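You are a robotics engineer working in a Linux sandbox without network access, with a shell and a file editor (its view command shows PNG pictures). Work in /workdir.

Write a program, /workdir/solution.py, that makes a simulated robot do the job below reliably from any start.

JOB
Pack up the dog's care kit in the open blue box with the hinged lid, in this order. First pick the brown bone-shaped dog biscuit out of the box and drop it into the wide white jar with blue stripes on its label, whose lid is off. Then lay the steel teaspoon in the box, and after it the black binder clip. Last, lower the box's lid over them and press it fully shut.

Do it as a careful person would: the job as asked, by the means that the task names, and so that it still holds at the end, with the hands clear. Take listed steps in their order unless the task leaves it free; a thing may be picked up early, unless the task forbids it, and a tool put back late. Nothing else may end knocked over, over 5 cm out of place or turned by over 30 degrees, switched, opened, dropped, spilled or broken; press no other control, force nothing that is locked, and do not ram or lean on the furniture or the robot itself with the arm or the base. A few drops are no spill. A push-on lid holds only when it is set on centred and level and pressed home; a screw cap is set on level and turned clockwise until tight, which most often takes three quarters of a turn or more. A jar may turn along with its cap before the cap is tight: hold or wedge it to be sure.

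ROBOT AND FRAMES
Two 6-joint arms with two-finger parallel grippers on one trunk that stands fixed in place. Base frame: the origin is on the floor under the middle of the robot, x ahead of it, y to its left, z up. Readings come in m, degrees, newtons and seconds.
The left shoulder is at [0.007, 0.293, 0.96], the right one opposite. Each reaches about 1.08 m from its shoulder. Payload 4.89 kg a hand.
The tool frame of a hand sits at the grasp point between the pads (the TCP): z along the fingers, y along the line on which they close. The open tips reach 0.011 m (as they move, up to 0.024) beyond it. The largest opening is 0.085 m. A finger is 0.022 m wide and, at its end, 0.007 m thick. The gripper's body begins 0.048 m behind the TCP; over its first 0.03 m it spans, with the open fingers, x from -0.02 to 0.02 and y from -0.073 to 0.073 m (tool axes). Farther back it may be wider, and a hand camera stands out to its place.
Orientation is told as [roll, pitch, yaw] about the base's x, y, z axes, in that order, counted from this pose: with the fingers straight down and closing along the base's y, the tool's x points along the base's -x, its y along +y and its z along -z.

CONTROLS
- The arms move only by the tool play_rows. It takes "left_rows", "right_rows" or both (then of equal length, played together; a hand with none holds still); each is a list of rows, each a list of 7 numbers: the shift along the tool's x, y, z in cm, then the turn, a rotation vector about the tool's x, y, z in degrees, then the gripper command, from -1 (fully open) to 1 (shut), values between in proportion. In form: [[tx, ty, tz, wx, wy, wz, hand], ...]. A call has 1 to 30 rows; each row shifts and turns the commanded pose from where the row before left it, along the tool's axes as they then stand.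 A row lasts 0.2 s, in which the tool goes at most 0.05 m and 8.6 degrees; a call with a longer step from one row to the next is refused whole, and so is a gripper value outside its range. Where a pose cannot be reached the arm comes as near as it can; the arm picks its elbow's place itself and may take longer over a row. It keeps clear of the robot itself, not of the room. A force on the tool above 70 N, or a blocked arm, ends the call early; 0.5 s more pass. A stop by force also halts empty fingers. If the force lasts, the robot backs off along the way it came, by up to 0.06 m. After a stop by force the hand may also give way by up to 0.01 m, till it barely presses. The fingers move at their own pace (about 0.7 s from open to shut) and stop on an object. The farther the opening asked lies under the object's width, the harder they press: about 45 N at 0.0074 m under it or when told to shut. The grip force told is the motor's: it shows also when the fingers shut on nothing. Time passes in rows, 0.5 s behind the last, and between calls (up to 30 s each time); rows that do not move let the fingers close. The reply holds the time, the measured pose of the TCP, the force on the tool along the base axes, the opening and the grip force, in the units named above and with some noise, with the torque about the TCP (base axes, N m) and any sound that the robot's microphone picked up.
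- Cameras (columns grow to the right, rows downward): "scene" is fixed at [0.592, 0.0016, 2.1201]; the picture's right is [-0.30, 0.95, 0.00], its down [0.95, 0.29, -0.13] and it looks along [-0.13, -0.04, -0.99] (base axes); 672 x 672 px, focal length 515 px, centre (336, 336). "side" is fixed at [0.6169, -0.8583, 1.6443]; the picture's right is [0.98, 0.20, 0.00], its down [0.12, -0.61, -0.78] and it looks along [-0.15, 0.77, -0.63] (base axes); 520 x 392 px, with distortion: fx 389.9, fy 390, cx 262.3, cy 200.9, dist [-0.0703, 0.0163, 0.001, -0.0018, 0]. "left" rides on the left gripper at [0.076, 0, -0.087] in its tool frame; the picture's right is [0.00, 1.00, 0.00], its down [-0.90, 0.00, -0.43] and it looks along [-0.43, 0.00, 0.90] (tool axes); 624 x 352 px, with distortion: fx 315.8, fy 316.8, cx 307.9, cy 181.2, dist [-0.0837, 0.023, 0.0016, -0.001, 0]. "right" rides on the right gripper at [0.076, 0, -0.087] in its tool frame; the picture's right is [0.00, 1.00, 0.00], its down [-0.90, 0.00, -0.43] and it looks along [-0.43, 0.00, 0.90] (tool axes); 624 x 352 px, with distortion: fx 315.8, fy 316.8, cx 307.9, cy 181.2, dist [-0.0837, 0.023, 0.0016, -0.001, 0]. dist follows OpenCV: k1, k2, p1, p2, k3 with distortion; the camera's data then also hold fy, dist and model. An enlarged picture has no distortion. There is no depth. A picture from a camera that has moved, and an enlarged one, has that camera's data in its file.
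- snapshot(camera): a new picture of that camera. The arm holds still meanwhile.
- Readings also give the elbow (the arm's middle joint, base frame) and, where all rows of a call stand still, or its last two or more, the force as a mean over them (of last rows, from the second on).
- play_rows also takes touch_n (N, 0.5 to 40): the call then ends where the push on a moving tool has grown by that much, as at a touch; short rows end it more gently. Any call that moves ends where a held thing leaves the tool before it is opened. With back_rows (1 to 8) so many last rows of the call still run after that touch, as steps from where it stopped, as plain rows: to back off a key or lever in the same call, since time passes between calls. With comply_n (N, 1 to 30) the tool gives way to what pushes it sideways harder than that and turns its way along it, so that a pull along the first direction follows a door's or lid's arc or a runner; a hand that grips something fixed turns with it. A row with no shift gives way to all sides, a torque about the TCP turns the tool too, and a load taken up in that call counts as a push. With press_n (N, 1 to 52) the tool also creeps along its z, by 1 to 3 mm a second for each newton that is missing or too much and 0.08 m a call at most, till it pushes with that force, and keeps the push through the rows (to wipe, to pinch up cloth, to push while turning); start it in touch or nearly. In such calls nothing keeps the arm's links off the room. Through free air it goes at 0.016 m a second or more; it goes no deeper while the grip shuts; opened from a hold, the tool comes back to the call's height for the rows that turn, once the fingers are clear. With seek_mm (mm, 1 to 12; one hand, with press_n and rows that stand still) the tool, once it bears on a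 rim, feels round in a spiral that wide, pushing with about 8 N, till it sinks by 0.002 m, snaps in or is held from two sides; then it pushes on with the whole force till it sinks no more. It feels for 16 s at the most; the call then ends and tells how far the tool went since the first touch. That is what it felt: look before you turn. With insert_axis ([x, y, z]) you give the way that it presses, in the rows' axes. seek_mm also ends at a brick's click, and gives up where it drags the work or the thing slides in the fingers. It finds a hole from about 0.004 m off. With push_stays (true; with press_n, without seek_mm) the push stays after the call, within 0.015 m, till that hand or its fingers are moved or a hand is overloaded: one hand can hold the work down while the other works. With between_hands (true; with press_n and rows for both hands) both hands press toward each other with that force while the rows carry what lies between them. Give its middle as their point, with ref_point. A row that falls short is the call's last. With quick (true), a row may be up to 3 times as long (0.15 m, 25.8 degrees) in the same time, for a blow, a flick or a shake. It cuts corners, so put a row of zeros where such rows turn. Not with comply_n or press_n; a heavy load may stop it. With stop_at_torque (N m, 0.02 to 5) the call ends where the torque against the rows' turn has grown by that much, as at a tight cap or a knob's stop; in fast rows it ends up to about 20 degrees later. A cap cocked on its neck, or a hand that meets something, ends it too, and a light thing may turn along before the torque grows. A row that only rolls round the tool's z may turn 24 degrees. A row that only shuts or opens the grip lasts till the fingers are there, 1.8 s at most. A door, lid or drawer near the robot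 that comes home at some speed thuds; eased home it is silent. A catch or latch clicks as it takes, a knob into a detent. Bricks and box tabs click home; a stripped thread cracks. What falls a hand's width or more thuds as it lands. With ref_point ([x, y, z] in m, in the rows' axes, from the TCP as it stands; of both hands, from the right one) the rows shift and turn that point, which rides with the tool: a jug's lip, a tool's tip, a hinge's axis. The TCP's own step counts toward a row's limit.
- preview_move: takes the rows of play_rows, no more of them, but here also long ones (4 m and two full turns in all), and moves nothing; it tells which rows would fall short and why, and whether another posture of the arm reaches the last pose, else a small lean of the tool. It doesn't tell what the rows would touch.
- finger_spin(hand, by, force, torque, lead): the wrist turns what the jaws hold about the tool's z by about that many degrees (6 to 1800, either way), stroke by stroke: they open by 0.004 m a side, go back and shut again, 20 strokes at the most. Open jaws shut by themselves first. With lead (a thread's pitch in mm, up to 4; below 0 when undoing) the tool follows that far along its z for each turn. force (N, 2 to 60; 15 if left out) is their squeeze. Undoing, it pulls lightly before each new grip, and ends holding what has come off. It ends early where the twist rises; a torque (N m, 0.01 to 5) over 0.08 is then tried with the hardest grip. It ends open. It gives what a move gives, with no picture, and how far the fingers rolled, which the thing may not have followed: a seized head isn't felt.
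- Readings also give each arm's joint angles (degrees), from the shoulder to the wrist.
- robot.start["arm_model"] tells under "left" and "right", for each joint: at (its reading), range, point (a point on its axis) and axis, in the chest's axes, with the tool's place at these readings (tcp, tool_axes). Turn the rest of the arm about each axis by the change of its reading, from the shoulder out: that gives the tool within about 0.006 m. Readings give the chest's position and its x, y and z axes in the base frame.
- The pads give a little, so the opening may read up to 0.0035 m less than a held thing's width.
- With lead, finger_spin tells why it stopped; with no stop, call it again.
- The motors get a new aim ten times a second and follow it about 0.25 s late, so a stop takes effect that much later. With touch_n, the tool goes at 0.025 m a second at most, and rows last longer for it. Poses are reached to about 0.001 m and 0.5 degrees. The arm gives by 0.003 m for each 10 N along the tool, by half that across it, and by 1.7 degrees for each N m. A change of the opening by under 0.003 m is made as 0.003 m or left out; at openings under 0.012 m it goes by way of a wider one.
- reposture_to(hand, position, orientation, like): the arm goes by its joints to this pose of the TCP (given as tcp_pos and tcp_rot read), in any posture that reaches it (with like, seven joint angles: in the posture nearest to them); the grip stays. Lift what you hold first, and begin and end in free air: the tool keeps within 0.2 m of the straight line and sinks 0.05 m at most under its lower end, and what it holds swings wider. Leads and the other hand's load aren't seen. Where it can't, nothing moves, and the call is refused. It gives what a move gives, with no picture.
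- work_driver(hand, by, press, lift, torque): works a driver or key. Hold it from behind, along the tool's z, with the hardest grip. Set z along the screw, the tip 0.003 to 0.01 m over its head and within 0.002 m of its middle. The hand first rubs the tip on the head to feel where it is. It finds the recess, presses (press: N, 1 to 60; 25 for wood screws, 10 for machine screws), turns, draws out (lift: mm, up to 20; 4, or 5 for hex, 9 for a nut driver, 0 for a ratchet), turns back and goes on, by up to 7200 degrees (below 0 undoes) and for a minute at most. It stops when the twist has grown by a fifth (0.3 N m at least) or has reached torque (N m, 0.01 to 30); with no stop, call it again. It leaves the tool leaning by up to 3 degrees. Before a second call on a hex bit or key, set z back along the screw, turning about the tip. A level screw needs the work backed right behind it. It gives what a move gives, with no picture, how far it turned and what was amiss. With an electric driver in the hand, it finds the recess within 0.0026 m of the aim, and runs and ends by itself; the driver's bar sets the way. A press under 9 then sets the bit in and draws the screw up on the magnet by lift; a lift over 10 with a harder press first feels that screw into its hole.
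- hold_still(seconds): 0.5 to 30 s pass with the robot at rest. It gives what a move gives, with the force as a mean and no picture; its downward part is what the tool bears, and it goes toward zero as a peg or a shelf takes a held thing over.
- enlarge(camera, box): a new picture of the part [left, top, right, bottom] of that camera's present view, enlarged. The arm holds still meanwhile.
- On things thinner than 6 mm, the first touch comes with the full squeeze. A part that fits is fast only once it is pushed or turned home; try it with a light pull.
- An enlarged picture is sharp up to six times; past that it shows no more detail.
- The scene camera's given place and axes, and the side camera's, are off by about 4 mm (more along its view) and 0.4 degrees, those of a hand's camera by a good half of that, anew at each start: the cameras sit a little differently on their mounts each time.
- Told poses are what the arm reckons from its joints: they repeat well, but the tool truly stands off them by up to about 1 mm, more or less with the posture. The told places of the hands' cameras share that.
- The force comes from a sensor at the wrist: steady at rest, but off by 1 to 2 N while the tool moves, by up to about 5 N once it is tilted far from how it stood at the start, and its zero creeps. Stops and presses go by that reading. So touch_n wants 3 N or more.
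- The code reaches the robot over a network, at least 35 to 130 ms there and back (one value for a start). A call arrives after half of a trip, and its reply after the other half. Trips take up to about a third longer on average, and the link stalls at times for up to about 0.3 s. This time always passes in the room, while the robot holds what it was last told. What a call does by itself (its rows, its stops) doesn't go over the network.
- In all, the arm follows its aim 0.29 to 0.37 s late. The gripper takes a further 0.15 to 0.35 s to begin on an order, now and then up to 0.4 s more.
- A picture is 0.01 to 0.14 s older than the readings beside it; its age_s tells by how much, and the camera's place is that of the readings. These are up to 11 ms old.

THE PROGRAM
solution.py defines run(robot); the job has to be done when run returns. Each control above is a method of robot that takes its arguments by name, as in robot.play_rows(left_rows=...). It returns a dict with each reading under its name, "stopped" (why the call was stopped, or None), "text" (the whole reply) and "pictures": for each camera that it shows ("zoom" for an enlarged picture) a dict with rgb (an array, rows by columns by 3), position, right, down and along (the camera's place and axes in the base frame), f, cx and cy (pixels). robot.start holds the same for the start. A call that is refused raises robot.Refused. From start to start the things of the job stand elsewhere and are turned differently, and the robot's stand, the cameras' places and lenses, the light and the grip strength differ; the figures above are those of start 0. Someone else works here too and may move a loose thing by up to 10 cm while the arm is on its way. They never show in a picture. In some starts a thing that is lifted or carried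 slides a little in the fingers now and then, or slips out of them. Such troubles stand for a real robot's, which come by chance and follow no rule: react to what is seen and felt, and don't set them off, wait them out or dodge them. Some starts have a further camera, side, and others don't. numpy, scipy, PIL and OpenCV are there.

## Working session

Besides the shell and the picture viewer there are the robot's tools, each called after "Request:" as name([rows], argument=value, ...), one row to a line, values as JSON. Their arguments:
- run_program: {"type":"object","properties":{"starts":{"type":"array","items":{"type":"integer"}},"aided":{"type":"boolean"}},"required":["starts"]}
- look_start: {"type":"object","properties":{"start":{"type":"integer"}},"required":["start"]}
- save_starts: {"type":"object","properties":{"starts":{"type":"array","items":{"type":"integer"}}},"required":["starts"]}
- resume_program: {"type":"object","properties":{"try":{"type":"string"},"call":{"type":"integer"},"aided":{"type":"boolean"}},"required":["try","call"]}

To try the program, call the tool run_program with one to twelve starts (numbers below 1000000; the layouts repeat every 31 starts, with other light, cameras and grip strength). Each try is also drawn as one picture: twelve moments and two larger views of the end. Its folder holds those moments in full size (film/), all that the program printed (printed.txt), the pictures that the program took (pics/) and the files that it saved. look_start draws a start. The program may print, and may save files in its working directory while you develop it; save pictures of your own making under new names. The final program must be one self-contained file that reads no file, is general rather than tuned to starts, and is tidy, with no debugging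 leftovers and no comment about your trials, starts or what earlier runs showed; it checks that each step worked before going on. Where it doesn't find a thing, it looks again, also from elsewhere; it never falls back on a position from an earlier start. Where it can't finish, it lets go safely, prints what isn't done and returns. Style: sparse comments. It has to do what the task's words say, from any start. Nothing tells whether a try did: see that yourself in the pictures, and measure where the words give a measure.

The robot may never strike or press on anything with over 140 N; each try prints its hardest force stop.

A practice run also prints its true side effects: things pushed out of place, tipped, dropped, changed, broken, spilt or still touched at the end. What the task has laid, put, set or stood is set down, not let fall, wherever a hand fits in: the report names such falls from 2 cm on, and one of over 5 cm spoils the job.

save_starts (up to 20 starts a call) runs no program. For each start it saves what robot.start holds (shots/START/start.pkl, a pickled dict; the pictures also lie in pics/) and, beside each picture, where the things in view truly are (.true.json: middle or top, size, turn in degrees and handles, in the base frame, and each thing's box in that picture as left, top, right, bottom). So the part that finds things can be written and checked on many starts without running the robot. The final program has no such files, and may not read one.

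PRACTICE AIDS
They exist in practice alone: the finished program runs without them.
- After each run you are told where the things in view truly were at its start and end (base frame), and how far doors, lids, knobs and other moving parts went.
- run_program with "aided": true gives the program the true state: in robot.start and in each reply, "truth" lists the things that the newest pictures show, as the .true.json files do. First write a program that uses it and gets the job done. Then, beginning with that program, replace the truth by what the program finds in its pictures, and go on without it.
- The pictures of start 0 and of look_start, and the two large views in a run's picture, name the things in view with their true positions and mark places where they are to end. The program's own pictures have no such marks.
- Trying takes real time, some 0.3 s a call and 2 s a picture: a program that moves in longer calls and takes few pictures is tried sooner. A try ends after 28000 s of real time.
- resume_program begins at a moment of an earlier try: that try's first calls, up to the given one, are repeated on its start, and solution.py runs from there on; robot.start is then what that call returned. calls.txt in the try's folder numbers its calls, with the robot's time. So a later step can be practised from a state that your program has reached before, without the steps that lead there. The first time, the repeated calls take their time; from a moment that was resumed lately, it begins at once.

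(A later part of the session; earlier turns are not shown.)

View /workdir/runs/010_start32/film.png

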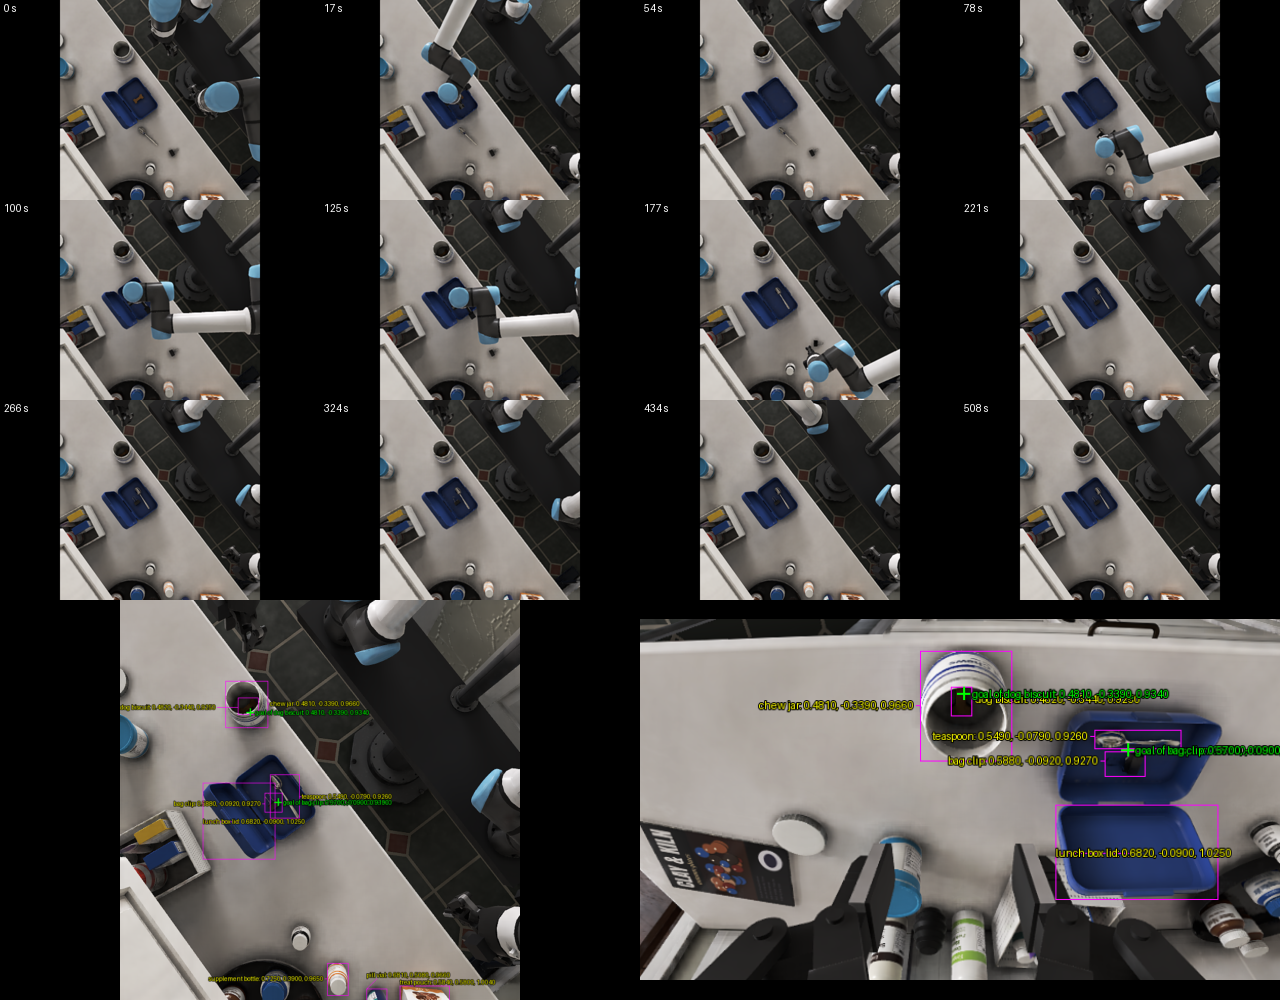

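```bash
cd /workdir; wc -l src/*.py; cat build.sh; cat src/a_geom.py src/b_view.py src/c_box.py
```

```text
  119 src/a_geom.py
   85 src/b_view.py
  104 src/c_box.py
  131 src/d_things.py
  167 src/e_scene.py
   84 src/f_hand.py
  353 src/g_job.py
 1043 src/sol.py
 2086 total
#!/bin/bash
# ./build.sh [extra dev files appended after the program]
cd /workdir; cat src/[a-g]_*.py > src/sol.py; cat src/sol.py "$@" > solution.py; python3 -m py_compile solution.py
"""Packs the dog's care kit: biscuit into the jar, spoon and clip into the box, lid shut.

Lengths are in metres and angles in degrees. A spot is (x, y, yaw) on a level surface. A hand pose is
(x, y, z, lean about x, lean about y, yaw), with the fingers straight down at zero lean.
"""
from copy import copy
from dataclasses import dataclass, replace
from itertools import product
from typing import Callable

import cv2
import numpy as np
from scipy import ndimage
from scipy.optimize import minimize
from scipy.spatial import cKDTree
from scipy.spatial.transform import Rotation

DOWN = np.diag([-1.0, 1.0, -1.0])
SIDES = {"left": 1, "right": -1}
FULL_OPENING = 0.085
MAX_YAW = 130
HOVER = 0.045
FORK = 0.052
ATTEMPTS = 6


class Trouble(Exception):
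    """A step went wrong and may be tried again."""


class Missing(Trouble):
    """A thing was not seen from anywhere."""


class Slip(Trouble):
    def __init__(self, thing, spot):
        super().__init__(f"the {thing.name} slipped out of the fingers")
        self.thing, self.spot = thing, spot


def wrap(angle, period=360):
    return (angle + period / 2) % period - period / 2


def heading(yaw):
    return np.array([np.cos(np.radians(yaw)), np.sin(np.radians(yaw))])


def spin(*vector):
    return Rotation.from_rotvec(vector, degrees=True).as_matrix()


def axes_of(pose):
    return spin(pose[3], pose[4], 0) @ spin(0, 0, pose[5]) @ DOWN


def pose_of(position, axes):
    along = axes[:, 2]
    pivot = np.cross([0, 0, -1], along)
    lean = pivot / np.sinc(np.arccos(np.clip(-along[2], -1, 1)) / np.pi) * 180 / np.pi
    level = spin(*lean).T @ axes @ DOWN
    return np.array([*position, lean[0], lean[1], np.degrees(np.arctan2(level[1, 0], level[0, 0]))])


def raised(pose, by):
    return pose + [0, 0, by, 0, 0, 0]


def tip_reach(opening):
    """How far the finger tips stand beyond the TCP; they swing on an arc."""
    return np.sqrt(0.0575 ** 2 - (opening / 2 - 0.0057) ** 2) - 0.033


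def finger_blocks(opening):
    """The fingers as blocks in the tool frame: x from, x to, half width in y, z from, z to."""
    tip, pad = tip_reach(opening), opening / 2
    return [(-0.011, 0.011, pad + 0.007, tip - 0.012, tip),
            (-0.011, 0.011, pad + 0.013, tip - 0.031, tip - 0.012),
            (-0.014, 0.014, pad + 0.019, tip - 0.042, tip - 0.031),
            (-0.020, 0.020, pad + 0.031, tip - 0.062, tip - 0.042),
            (-0.020, 0.020, 0.063 + 0.12 * opening, -0.078, tip - 0.062)]


WRIST_BLOCKS = [(-0.066, 0.094, 0.025, -0.13, -0.078), (-0.04, 0.04, 0.04, -0.14, -0.07),
                (-0.048, 0.048, 0.048, -0.3, -0.14)]


def block_gap(points, blocks):
    """The least signed distance between any of the points and any of the blocks."""
    x0, x1, half, z0, z1 = np.float32(blocks).T[..., None]
    x, y, z = np.float32(points).T
    beyond = np.array([np.maximum(x0 - x, x - x1), np.abs(y) - half, np.maximum(z0 - z, z - z1)])
    gaps = np.sqrt(np.sum(np.maximum(beyond, 0) ** 2, 0)) + np.minimum(beyond.max(0), 0)
    return gaps.min(initial=1.0)


def along_way(poses, step, turn=8):
    """Poses on the straight legs between the given ones, no farther apart than step and turn."""
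    result = []
    for a, b in zip(poses, poses[1:]):
        count = max(np.linalg.norm(b[:3] - a[:3]) / step, np.linalg.norm(b[3:] - a[3:]) / turn)
        result += list(np.linspace(a, b, int(np.ceil(count)) + 1)[1:])
    return result


def cheapest(options, penalty):
    """Of (cost, option) pairs, the option with the least cost plus penalty, and its penalty."""
    best = (np.inf, None, np.inf)
    for cost, option in sorted(options, key=lambda pair: pair[0]):
        if cost >= best[0]:
            break
        extra = 0
        for part in penalty(option):
            extra += part
            if cost + extra >= best[0]:
                break
        else:
            best = (cost + extra, option, extra)
    return best[1:]


class View:
    """A picture with its camera, balanced so that the counter is grey."""

    def __init__(self, picture, white=None):
        rgb = np.asarray(picture["rgb"], np.float32) + 4
        if white is None:
            white = np.median((rgb / rgb.mean(2, keepdims=True)).reshape(-1, 3), 0)
        self.white, self.rgb = white, rgb / white
        self.origin = np.array(picture["position"])
        self.axes = np.array([picture["right"], picture["down"], picture["along"]])
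        self.focal = np.array([picture["f"], picture.get("fy", picture["f"])])
        self.centre = np.array([picture["cx"], picture["cy"]]) - 0.5
        self.lens = picture.get("dist", np.zeros(5))
        self.clear = np.ones(rgb.shape[:2], np.float32)

    def project(self, points):
        local = (points - self.origin) @ self.axes.T
        depth = np.maximum(local[..., 2], 0.01)
        x, y = local[..., 0] / depth, local[..., 1] / depth
        k1, k2, p1, p2, k3 = self.lens
        r = np.minimum(x * x + y * y, 2.5)
        gain = 1 + r * (k1 + r * (k2 + r * k3))
        x, y = np.clip(x, -9, 9), np.clip(y, -9, 9)
        bent = np.stack([x * gain + 2 * p1 * x * y + p2 * (r + 2 * x * x),
                         y * gain + 2 * p2 * x * y + p1 * (r + 2 * y * y)], -1)
        return (bent * self.focal + self.centre).astype(np.float32)

    def sees(self, point):
        return self.sample(self.clear, np.array([[point]]))[0, 0] > 0.5

    def ray(self, pixel):
        direction = np.array([*(pixel - self.centre) / self.focal, 1]) @ self.axes
        return direction / np.linalg.norm(direction)

    def sample(self, image, points):
        return cv2.remap(image, self.project(points), None, cv2.INTER_LINEAR)

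    def silhouette(self, solids):
        mask = np.zeros(self.clear.shape, np.uint8)
        for points in solids:
            cv2.fillConvexPoly(mask, np.int32(cv2.convexHull(self.project(points)) * 16), 255, cv2.LINE_AA, 4)
        return mask / np.float32(255)

    def without(self, solids, margin=3):
        part = copy(self)
        part.clear = self.clear * (cv2.dilate(self.silhouette(solids), np.ones((2 * margin + 1,) * 2)) == 0)
        return part

    def within(self, solids):
        part = copy(self)
        part.clear = self.clear * self.silhouette(solids)
        return part

    def without_fingers(self, pose, opening):
        corners = [np.array(list(product((x0, x1), (side * opening / 2, side * y), (z0, z1))))
                   for x0, x1, y, z0, z1 in finger_blocks(opening) for side in (1, -1)]
        return self.without([c @ axes_of(pose).T + pose[:3] for c in corners], 5)

    def plan(self, centre, half, z, step):
        """The picture as a map of the plane at height z: colours, where they are valid, and the points."""
        xs, ys = (c + np.arange(-h, h + step / 2, step) for c, h in zip(centre, np.broadcast_to(half, 2)))
        points = np.stack(np.broadcast_arrays(xs[:, None], ys[None], z), -1)
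        pixel = np.linalg.norm(self.origin - [*centre[:2], z]) / self.focal[0]
        rgb = cv2.GaussianBlur(self.rgb, (0, 0), max(0.5, 0.4 * step / pixel))
        valid = self.sample(self.clear, points) > 0.99
        nearest = ndimage.distance_transform_edt(~valid, return_distances=False, return_indices=True)
        return np.maximum(self.sample(rgb, points)[tuple(nearest)], 1), valid, points

    def blue(self):
        red, green, blue = cv2.split(cv2.GaussianBlur(self.rgb, (0, 0), 0.7))
        return ((blue - red) / (blue + red) > 0.24) & (blue > 1.25 * green)

    def bare(self):
        """Where the picture shows wide, plain, grey ground."""
        colour = cv2.GaussianBlur(np.log(self.rgb + 12), (0, 0), 1.3)
        level = colour.mean(2)
        slope = np.gradient(level)
        sharp = np.hypot(*(s - cv2.GaussianBlur(s, (0, 0), 3) for s in slope))
        plain = (sharp < 0.009) & (np.hypot(*slope) < 0.04) & (np.ptp(colour, axis=2) < 0.25) & (self.clear > 0)
        plain &= level > np.percentile(level[plain], 75) - 0.9 if plain.any() else False
        patches, _ = ndimage.label(ndimage.binary_erosion(plain, iterations=3, border_value=1))
        wide = np.bincount(patches.ravel()) > 0.03 * patches.size
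        return np.float32(ndimage.binary_dilation(wide[patches] & (patches > 0), iterations=3))


def rounded(half_x, half_y, radius, z):
    """Evenly spaced points on a level rectangle with round corners."""
    loop = np.array([(np.array([half_x, half_y]) - radius) * np.sign(heading(start + 45)) + radius * heading(start + a)
                     for start in range(0, 361, 90) for a in range(0, 91, 10)][:41])
    run = np.r_[0, np.cumsum(np.linalg.norm(np.diff(loop, axis=0), axis=1))]
    stations = np.linspace(0, run[-1], 110, endpoint=False)
    return np.c_[np.interp(stations, run, loop[:, 0]), np.interp(stations, run, loop[:, 1]), np.full(110, z)]


def lofted(lower, upper, count):
    return np.linspace(lower, upper, count).reshape(-1, 3)


@dataclass
class Box:
    """The box's frame has its origin on the counter under its middle and x toward the hinge."""
    x: float
    y: float
    z: float
    yaw: float
    angle: float

    FLOOR, RIM, TOP = 0.004, 0.043, 0.0735
    HINGE = np.array([0.071, 0, 0.044])
    LIP = 0.147
    BASE = lofted(rounded(0.062, 0.097, 0.02, 0.004), rounded(0.068, 0.1035, 0.023, RIM), 6)
    LINING = lofted(rounded(0.058, 0.094, 0.018, 0.008), rounded(0.065, 0.1005, 0.02, RIM), 6)
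    LID = lofted(rounded(0.068, 0.1035, 0.023, 0.045), rounded(0.063, 0.097, 0.02, 0.07), 4)
    LID_PLATE = np.mgrid[-0.055:0.06:0.01, -0.09:0.095:0.01, 0.068:0.069].reshape(3, -1).T
    TAB = np.mgrid[-0.076:-0.07:0.01, -0.03:0.035:0.006, 0.038:0.045:0.006].reshape(3, -1).T

    def place(self, points):
        return points @ spin(0, 0, self.yaw).T + [self.x, self.y, self.z]

    def local(self, xy):
        return (np.asarray(xy)[..., :2] - [self.x, self.y]) @ spin(0, 0, self.yaw)[:2, :2]

    def contains(self, xy):
        return np.all(np.abs(self.local(xy)) < [0.066, 0.102], -1)

    def swung(self, points):
        return self.place((points - self.HINGE) @ spin(0, self.angle, 0).T + self.HINGE)

    def solids(self, grown=0.0):
        scale = 1 + grown / np.array([0.068, 0.1035, np.inf])
        return [self.place(self.BASE * scale), self.swung(self.LID * scale)]

    def surface(self):
        return np.r_[self.place(np.r_[self.BASE, self.LINING, self.TAB]),
                     self.swung(np.r_[self.LID, self.LID_PLATE, self.TAB])]


def fit_box(views, box, free):
    """Moves the named fields of the box till its silhouette covers the blue; gives it and the overlap."""
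    scales = np.array([dict(x=0.01, y=0.01, z=0.01, yaw=4, angle=8)[name] for name in free])
    start = np.array([getattr(box, name) for name in free])
    targets = []
    for view in views:
        patches, _ = ndimage.label(view.blue())
        touched = np.unique(patches[view.silhouette(box.solids()) > 0.5])
        targets.append((view, ndimage.binary_fill_holes(np.isin(patches, touched[touched > 0])) * view.clear))

    def build(steps):
        return replace(box, **dict(zip(free, start + steps * scales)))

    def mismatch(steps):
        solids, common, total = build(steps).solids(), 0, 1
        for view, blue in targets:
            shape = view.silhouette(solids) * view.clear
            common += np.vdot(shape, blue)
            total += shape.sum() + blue.sum()
        return -common / (total - common)

    steps = np.zeros(len(free))
    for size in (1.5, 0.4):
        simplex = steps + size * np.r_[np.zeros((1, len(free))), np.eye(len(free))]
        best = minimize(mismatch, steps, method="Nelder-Mead",
                        options=dict(initial_simplex=simplex, xatol=0.02, fatol=1e-4, maxfev=250))
        steps = best.x
    return build(steps), -best.fun


def discover_box(views):
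    """Finds the box with nothing known, from where the lines of sight to the largest blue patches meet."""
    normal, target, useful = np.zeros((3, 3)), np.zeros(3), []
    for view in views:
        patches, count = ndimage.label(ndimage.binary_closing(view.blue(), iterations=3))
        sizes = np.bincount(patches.ravel())[1:]
        if count and sizes.max() > 2500:
            ray = view.ray(np.argwhere(patches == sizes.argmax() + 1).mean(0)[::-1])
            across = np.eye(3) - np.outer(ray, ray)
            normal, target, useful = normal + across, target + across @ view.origin, useful + [view]
    if len(useful) < 2:
        return None
    middle = np.linalg.lstsq(normal, target, rcond=None)[0]
    for yaw in (0, 45, -45, 90, -90):
        box = Box(*middle[:2] - 0.04 * heading(yaw), middle[2] - 0.06, yaw, 100)
        for _ in range(2):
            box, overlap = fit_box(useful, box, ("x", "y", "z", "yaw", "angle"))
        if overlap > 0.88:
            return box
    return None
```

```bash
cd /workdir; cat src/d_things.py src/e_scene.py
```

```text
def brownness(rgb, step):
    return np.clip(((rgb[..., 0] - rgb[..., 2]) / (rgb[..., 0] + rgb[..., 2]) - 0.05) / 0.15, 0, 1)


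def against_peak(strength, step, least):
    """Scales a map by its highest value nearby, so that soft shadows fade beside the thing that casts them."""
    peak = ndimage.uniform_filter(ndimage.maximum_filter(strength, int(0.03 / step)), int(0.008 / step))
    return np.clip(strength / np.maximum(peak, least), 0, 1)


def darkness(rgb, step):
    level = np.log(rgb[..., 2])
    small = cv2.resize(np.uint8(level * 40), None, fx=step / 0.003, fy=step / 0.003, interpolation=cv2.INTER_NEAREST)
    ground = cv2.resize(cv2.medianBlur(small, 25), level.shape[::-1]) / 40
    return np.minimum(1.25 * against_peak(ground - level - 0.1, step, 1.0), 1)


def glitter(rgb, step):
    level = np.log(rgb.mean(2) + 16)
    detail = np.abs(ndimage.gaussian_filter(level, 0.0006 / step) - ndimage.gaussian_filter(level, 0.0018 / step))
    strength = ndimage.gaussian_filter(np.maximum(detail - 0.006, 0), 0.0015 / step)
    return np.tanh(3 * against_peak(strength, step, 0.05))


def bar(a, b, start, end, half):
    """Signed distance from a rectangle that lies along the a axis."""
    along, across = np.maximum(start - a, a - end), np.abs(b) - half
    return np.hypot(np.maximum(along, 0), np.maximum(across, 0)) + np.minimum(np.maximum(along, across), 0)


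def biscuit_shape(a, b):
    return [(np.minimum(bar(np.abs(a), b, 0.013, 0.029, 0.0135), bar(a, b, -0.028, 0.028, 0.008)), 1)]


def spoon_shape(a, b):
    return [(bar(a, b, -0.071, 0.03, 0.0055), 0.85), (0.018 * (np.hypot((a - 0.048) / 0.024, b / 0.016) - 1), 0.85)]


def clip_shape(a, b):
    return [(bar(a, b, -0.012, 0.012, 0.0165), 1), (bar(a, b, 0.012, 0.041, 0.008), 0.55)]


@dataclass(frozen=True)
class Thing:
    """A small thing; its yaw points to the spoon's bowl or the clip's wire handles."""
    name: str
    evidence: Callable
    shape: Callable
    extent: tuple       # from and to along its length, half width, height
    grips: tuple        # offset along its length, turn of the hand against it, width between the pads
    brittle: bool = False

    def footprint(self, spot):
        a, b = np.mgrid[-0.07:0.071:0.004, -0.016:0.017:0.004].reshape(2, -1)
        inside = np.min([d for d, _ in self.shape(a, b)], 0) <= 0
        return spot[:2] + np.outer(a[inside], heading(spot[2])) + np.outer(b[inside], heading(spot[2] + 90))


BISCUIT = Thing("biscuit", brownness, biscuit_shape, (-0.029, 0.029, 0.014, 0.012),
                ((0, 0, 0.028), (0, 90, 0.058)), brittle=True)
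SPOON = Thing("spoon", glitter, spoon_shape, (-0.07, 0.07, 0.015, 0.014),
              ((-0.008, 0, 0.007), (0.006, 0, 0.006), (-0.022, 0, 0.008), (-0.036, 0, 0.008)))
CLIP = Thing("clip", darkness, clip_shape, (-0.012, 0.041, 0.016, 0.017), ((0, 0, 0.032),))


def match(view, thing, centre, half, z, step, yaws, allowed=None):
    """The best fit of the thing's outline, with calm ground round it, to a map of the view: score and spot."""
    reach = max(np.abs(thing.extent[:2])) + 0.022
    rgb, valid, points = view.plan(centre, np.add(half, reach), z, step)
    wanted = np.all(np.abs(points[..., :2] - centre[:2]) <= half, -1)
    if allowed:
        wanted &= allowed(points[..., :2])
    best = (0.0, None)
    if not (wanted.any() and valid.any()):
        return best
    evidence = np.float32(thing.evidence(rgb, step) * valid)
    clutter = np.float32(np.where(valid, np.maximum(evidence, glitter(rgb, step)), 0.25))
    x, y = np.mgrid[-int(reach / step):int(reach / step) + 1, -int(reach / step):int(reach / step) + 1] * step

    def weigh(image, kernel):
        return cv2.filter2D(image, -1, np.float32(kernel), borderType=cv2.BORDER_CONSTANT)

    for yaw in yaws:
        c, s = heading(yaw)
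        parts = thing.shape(c * x + s * y, c * y - s * x)
        model = np.max([level * np.clip(0.5 - d / 0.002, 0, 1) for d, level in parts], 0)
        distance = np.min([d for d, _ in parts], 0)
        ring = (distance > 0.007) & (distance < 0.022)
        fit = weigh(evidence, 2 * model) - weigh(evidence ** 2, distance < 0.006)
        score = (fit / np.sum(model ** 2) - weigh(clutter, ring / ring.sum())) * wanted
        peak = np.unravel_index(score.argmax(), score.shape)
        if score[peak] > best[0]:
            best = (float(score[peak]), np.array([*points[peak][:2], yaw]))
    return best


def locate(view, thing, centre, half, z, allowed=None):
    score, spot = match(view, thing, centre, half, z, 0.002, range(-180, 180, 6), allowed)
    if score < 0.15:
        return score, spot
    return match(view, thing, spot, 0.006, z, 0.001, spot[2] + np.arange(-7.5, 8, 1.5))


JAR = "jar"
JAR_HEIGHT, JAR_RADIUS = 0.103, 0.052


def locate_jar(view, centre, half, counter, allowed=None):
    """The jar's mouth shows as a bright ring round a darker inside: score and spot."""
    step = 0.0015
    rgb, valid, points = view.plan(centre, np.add(half, 0.06), counter + JAR_HEIGHT, step)
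    level = np.log(rgb.mean(2))
    total, count = np.zeros((2, *level.shape), np.float32)

    def shifted(image, offset):
        return cv2.warpAffine(image, np.array([[1, 0, -offset[1] / step], [0, 1, -offset[0] / step]]), level.shape[::-1])

    for angle in range(0, 360, 6):
        rim, inner, deep = (radius * heading(angle) for radius in (0.0435, 0.038, 0.02))
        seen = shifted(np.float32(valid), rim) * shifted(np.float32(valid), inner) > 0.99
        edge, depth = (shifted(level, rim) - shifted(level, at) for at in (inner, deep))
        total += seen * np.clip(np.minimum(edge / 0.4, depth / 0.4), -0.5, 1)
        count += seen
    score = total / np.maximum(count, 36) * np.all(np.abs(points[..., :2] - centre[:2]) <= half, -1)
    if allowed:
        score *= allowed(points[..., :2])
    score = cv2.GaussianBlur(score, (0, 0), 1)
    peak = np.unravel_index(score.argmax(), score.shape)
    return float(score[peak]), np.array([*points[peak][:2], 0])


@dataclass(frozen=True)
class Hold:
    """How the hand stands to a thing: turn is its yaw less the thing's; it leans by pitch and roll."""
    thing: Thing
    offset: float
    turn: float
    width: float
    opening: float
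    pitch: float = 0
    roll: float = 0

    def corner(self):
        """How far the lowest corner of a leaning finger hangs under the middle of the tips."""
        return np.abs(np.sin(np.radians([self.pitch, self.roll]))) @ [0.011, self.opening / 2 + 0.007]

    def pose(self, spot, floor):
        """The hand's pose with its tips on the floor round the thing."""
        yaw = wrap(spot[2] + self.turn)
        lean = spin(0, 0, yaw) @ [self.roll, self.pitch, 0]
        pose = np.array([*spot[:2] + self.offset * heading(spot[2]), floor + self.corner(), *lean[:2], yaw])
        pose[:3] -= axes_of(pose)[:, 2] * tip_reach(self.opening)
        return pose

    def spot(self, pose):
        """Where the held thing is, and the height of its underside."""
        tips = pose[:3] + axes_of(pose)[:, 2] * tip_reach(self.opening)
        yaw = pose[5] - self.turn
        return np.array([*tips[:2] - self.offset * heading(yaw), yaw]), tips[2] - self.corner()


class Scene:
    """What is known of the counter: the box, the spots of the other things, and the space seen to be empty."""

    def __init__(self, box, views):
        self.box, self.spots = box, {}
        ground = np.mgrid[0.2:1.1:0.005, -0.8:0.8:0.01, box.z:box.z + 0.5][..., 0].transpose(1, 2, 0)
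        bare = np.max([view.sample(view.bare(), ground) for view in views], 0) > 0.5
        bare = ndimage.binary_opening(bare, np.ones((8, 1)))
        fronts = ground[bare.argmax(0), 0, 0][bare.any(0)]
        self.edge = min(np.median(fronts) if len(fronts) else np.inf, box.x - 0.07)
        self.cells = np.moveaxis(np.mgrid[self.edge + 0.02:self.edge + 0.6:0.01, -0.8:0.8:0.01,
                                          box.z + 0.01:box.z + 0.195:0.01], 0, -1)
        self.empty = np.zeros(self.cells.shape[:3], bool)
        for view in views:
            self.carve(view)

    def carve(self, view):
        rows = self.cells.reshape(len(self.cells), -1, 3)
        self.empty |= view.sample(view.bare(), rows).reshape(self.empty.shape) > 0.9

    def floor(self, spot):
        return self.box.z + Box.FLOOR * self.box.contains(spot)

    def jar_surface(self):
        ring = rounded(JAR_RADIUS, JAR_RADIUS, JAR_RADIUS, 0)[::3]
        top = ring + [0, 0, JAR_HEIGHT]
        return np.r_[lofted(ring, top, 10), lofted(top * [0.2, 0.2, 1], top, 4)] + [*self.spots[JAR][:2], self.box.z]

    def obstacles(self, but=None):
        """Points on all that is in the way. Where a known thing stands, its model replaces the rough map."""
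        known = {None: self.box.surface()}
        for thing, spot in self.spots.items():
            if thing is JAR:
                known[thing] = self.jar_surface()
            else:
                flat = thing.footprint(spot)
                known[thing] = np.c_[flat, np.full(len(flat), self.floor(spot) + 0.7 * thing.extent[3])]
        columns = self.cells[:, :, 0, :2]
        near = cKDTree(np.concatenate(list(known.values()))[:, :2]).query(columns, distance_upper_bound=0.03)[0]
        filled = np.logical_and.accumulate(~self.empty, 2)
        filled &= (np.isinf(near) & ~self.box.contains(columns) & filled[..., 2])[..., None]
        filled &= ndimage.binary_opening(filled, np.ones((2, 2, 1)))
        skin = filled & ~ndimage.binary_erosion(filled)
        return cKDTree(np.concatenate([self.cells[skin]] + [p for k, p in known.items() if k is None or k is not but]))

    def crowding(self, obstacles, pose, opening, margin, load=None):
        """0 while the hand and its load keep the margin, 1 at a touch, more in a collision."""
        axes = axes_of(pose)
        points = obstacles.data[obstacles.query_ball_point(pose[:3] - 0.06 * axes[:, 2], 0.125 + margin)]
        gap = block_gap((points - pose[:3]) @ axes, finger_blocks(opening) + WRIST_BLOCKS)
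        # Wall cupboards hang over the back of a counter, and the wrist stands 0.3 m over the TCP.
        wrist = pose[:3] - 0.3 * axes[:, 2]
        gaps = [gap, max(self.edge + 0.32 - wrist[0], self.box.z + 0.46 - wrist[2])]
        if load:
            spot, bottom = load.spot(pose)
            gaps.append(0.7 * block_gap((points - [*spot[:2], bottom]) @ spin(0, 0, spot[2]),
                                        [(*load.thing.extent[:3], -0.003, load.thing.extent[3])]))
        return np.sum(np.maximum(1 - np.array(gaps) / margin, 0) ** 3)

    def route(self, start, goal, opening, load):
        """The way from pose to pose that keeps clear, is short, and carries a load low."""
        obstacles = self.obstacles()
        front = min(start[0], goal[0], self.edge + 0.12)
        bends = [[], [(goal[0], start[1])], [(start[0], goal[1])], [(front, start[1]), (front, goal[1])]]
        heights = [*np.arange(min(start[2], goal[2]), self.box.z + 0.28, 0.015), max(start[2], goal[2])]
        ways = [[start, goal]]
        for bend, z in product(bends, heights):
            places = [start[:2], *bend, goal[:2]]
            turns = np.linspace(start[3:], goal[3:], len(places))
            ways.append([start, *(np.array([*xy, z, *t]) for xy, t in zip(places, turns)), goal])

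        def length(way):
            return np.linalg.norm(np.diff(way, axis=0)[:, :3], axis=1).sum()

        return cheapest([(length(way), way) for way in ways], lambda way: (
            self.crowding(obstacles, pose, opening, 0.02, load) for pose in along_way(way, 0.012)))[0][1:]

    def vantage(self, point, yaw, opening, rises=(0.12, 0.17, 0.23), but=None):
        """A clear pose from which the hand's camera sees the point."""
        obstacles, options = self.obstacles(but), []
        for rise, turned, lean in product(rises, (yaw, 0, 45, -45, 90, -90), (0, 12, 24)):
            pose = np.array([*point, 0, -lean, turned])
            pose[:3] -= axes_of(pose)[:, 2] * (rise + 0.02)
            options.append((3 * rise + 0.01 * lean + 0.001 * abs(turned - yaw), pose))
        return cheapest(options, lambda pose: [self.crowding(obstacles, pose, opening, 0.02)])[0]

    def descent(self, obstacles, hold, spot, loaded):
        pose = hold.pose(spot, self.floor(spot))
        for rise in (0, 0.02, 0.045):
            yield self.crowding(obstacles, raised(pose, rise), hold.opening, 0.012, hold if loaded else None) / 2

    def plan_hold(self, thing, spot, yaw):
        """The plainest hold for which the hand fits in, and how tight it is."""
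        obstacles, options = self.obstacles(thing), []
        for (rank, (offset, turn, width)), flip, slack, pitch, roll in product(
                enumerate(thing.grips), (0, 180), (0.017, 0.01), (0, 12, -12, 24, -24), (0, 7, -7, 14, -14)):
            wanted = wrap(spot[2] + turn + flip)
            cost = (0.04 * rank + 0.002 * turn + 0.1 * (slack < 0.017) + 0.004 * abs(pitch) + 0.014 * abs(roll)
                    + 0.0005 * abs(wanted - yaw))
            if abs(wanted) <= MAX_YAW:
                options.append((cost, Hold(thing, offset, turn + flip, width, width + slack, pitch, roll)))
        return cheapest(options, lambda hold: self.descent(obstacles, hold, spot, False))

    def plan_berth(self, hold, yaw):
        """A free spot in the box for the held thing, toward the front so that room is left, and the hold for it."""
        obstacles, options = self.obstacles(), []
        middle = (hold.thing.extent[0] + hold.thing.extent[1]) / 2
        for x, y, turn, roll in product(np.arange(-0.03, 0.031, 0.006), (0, 0.02, -0.02, 0.04, -0.04),
                                        (0, 90, 180, 270), (0, 7, -7)):
            turned = self.box.yaw + turn
            spot = np.array([*self.box.place(np.array([x, y, 0]))[:2] - middle * heading(turned), turned])
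            wanted = wrap(turned + hold.turn)
            cost = 5 * abs(x + 0.03) + 3 * abs(y) + 0.014 * abs(roll) + 0.0005 * abs(wanted - yaw)
            if abs(wanted) <= MAX_YAW and self.box.contains(hold.thing.footprint(spot)).all():
                options.append((cost, (spot, replace(hold, roll=roll, opening=hold.width + 0.009))))
        return cheapest(options, lambda option: self.descent(obstacles, option[1], option[0], True))[0]

    def spot_in(self, view, thing, centre, half, shunned=()):
        """Looks for a thing round centre, on the counter and in the box: score and spot."""
        def allowed(xy):
            fresh = np.all([np.linalg.norm(xy - s[:2], axis=-1) > 0.03 for s in shunned], 0)
            return (xy[..., 0] > self.edge - 0.01) & fresh

        if thing is JAR:
            return locate_jar(view, centre, half, self.box.z, allowed)
        drop = [np.array(list(product((self.edge - 0.12, self.edge + 0.012), (y, y + 0.05), (self.box.z,))))
                for y in np.arange(-0.8, 0.8, 0.05)]
        hidden = self.box.solids(0.007) + drop + ([self.jar_surface()] if JAR in self.spots else [])
        z = self.box.z + thing.extent[3] / 2
        found = [locate(view.without(hidden), thing, centre, half, z, allowed)]
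        inner = np.array([self.box.x, self.box.y])
        if np.all(np.abs(inner - centre[:2]) < np.add(half, 0.1)):
            found.append(locate(view.within(self.box.solids(-0.006)[:1]), thing, inner, 0.1, z + Box.FLOOR, lambda xy: (
                allowed(xy) & self.box.contains(xy) & np.all(np.abs(xy - centre[:2]) <= half, -1))))
        return max(found, key=lambda pair: pair[0])
```

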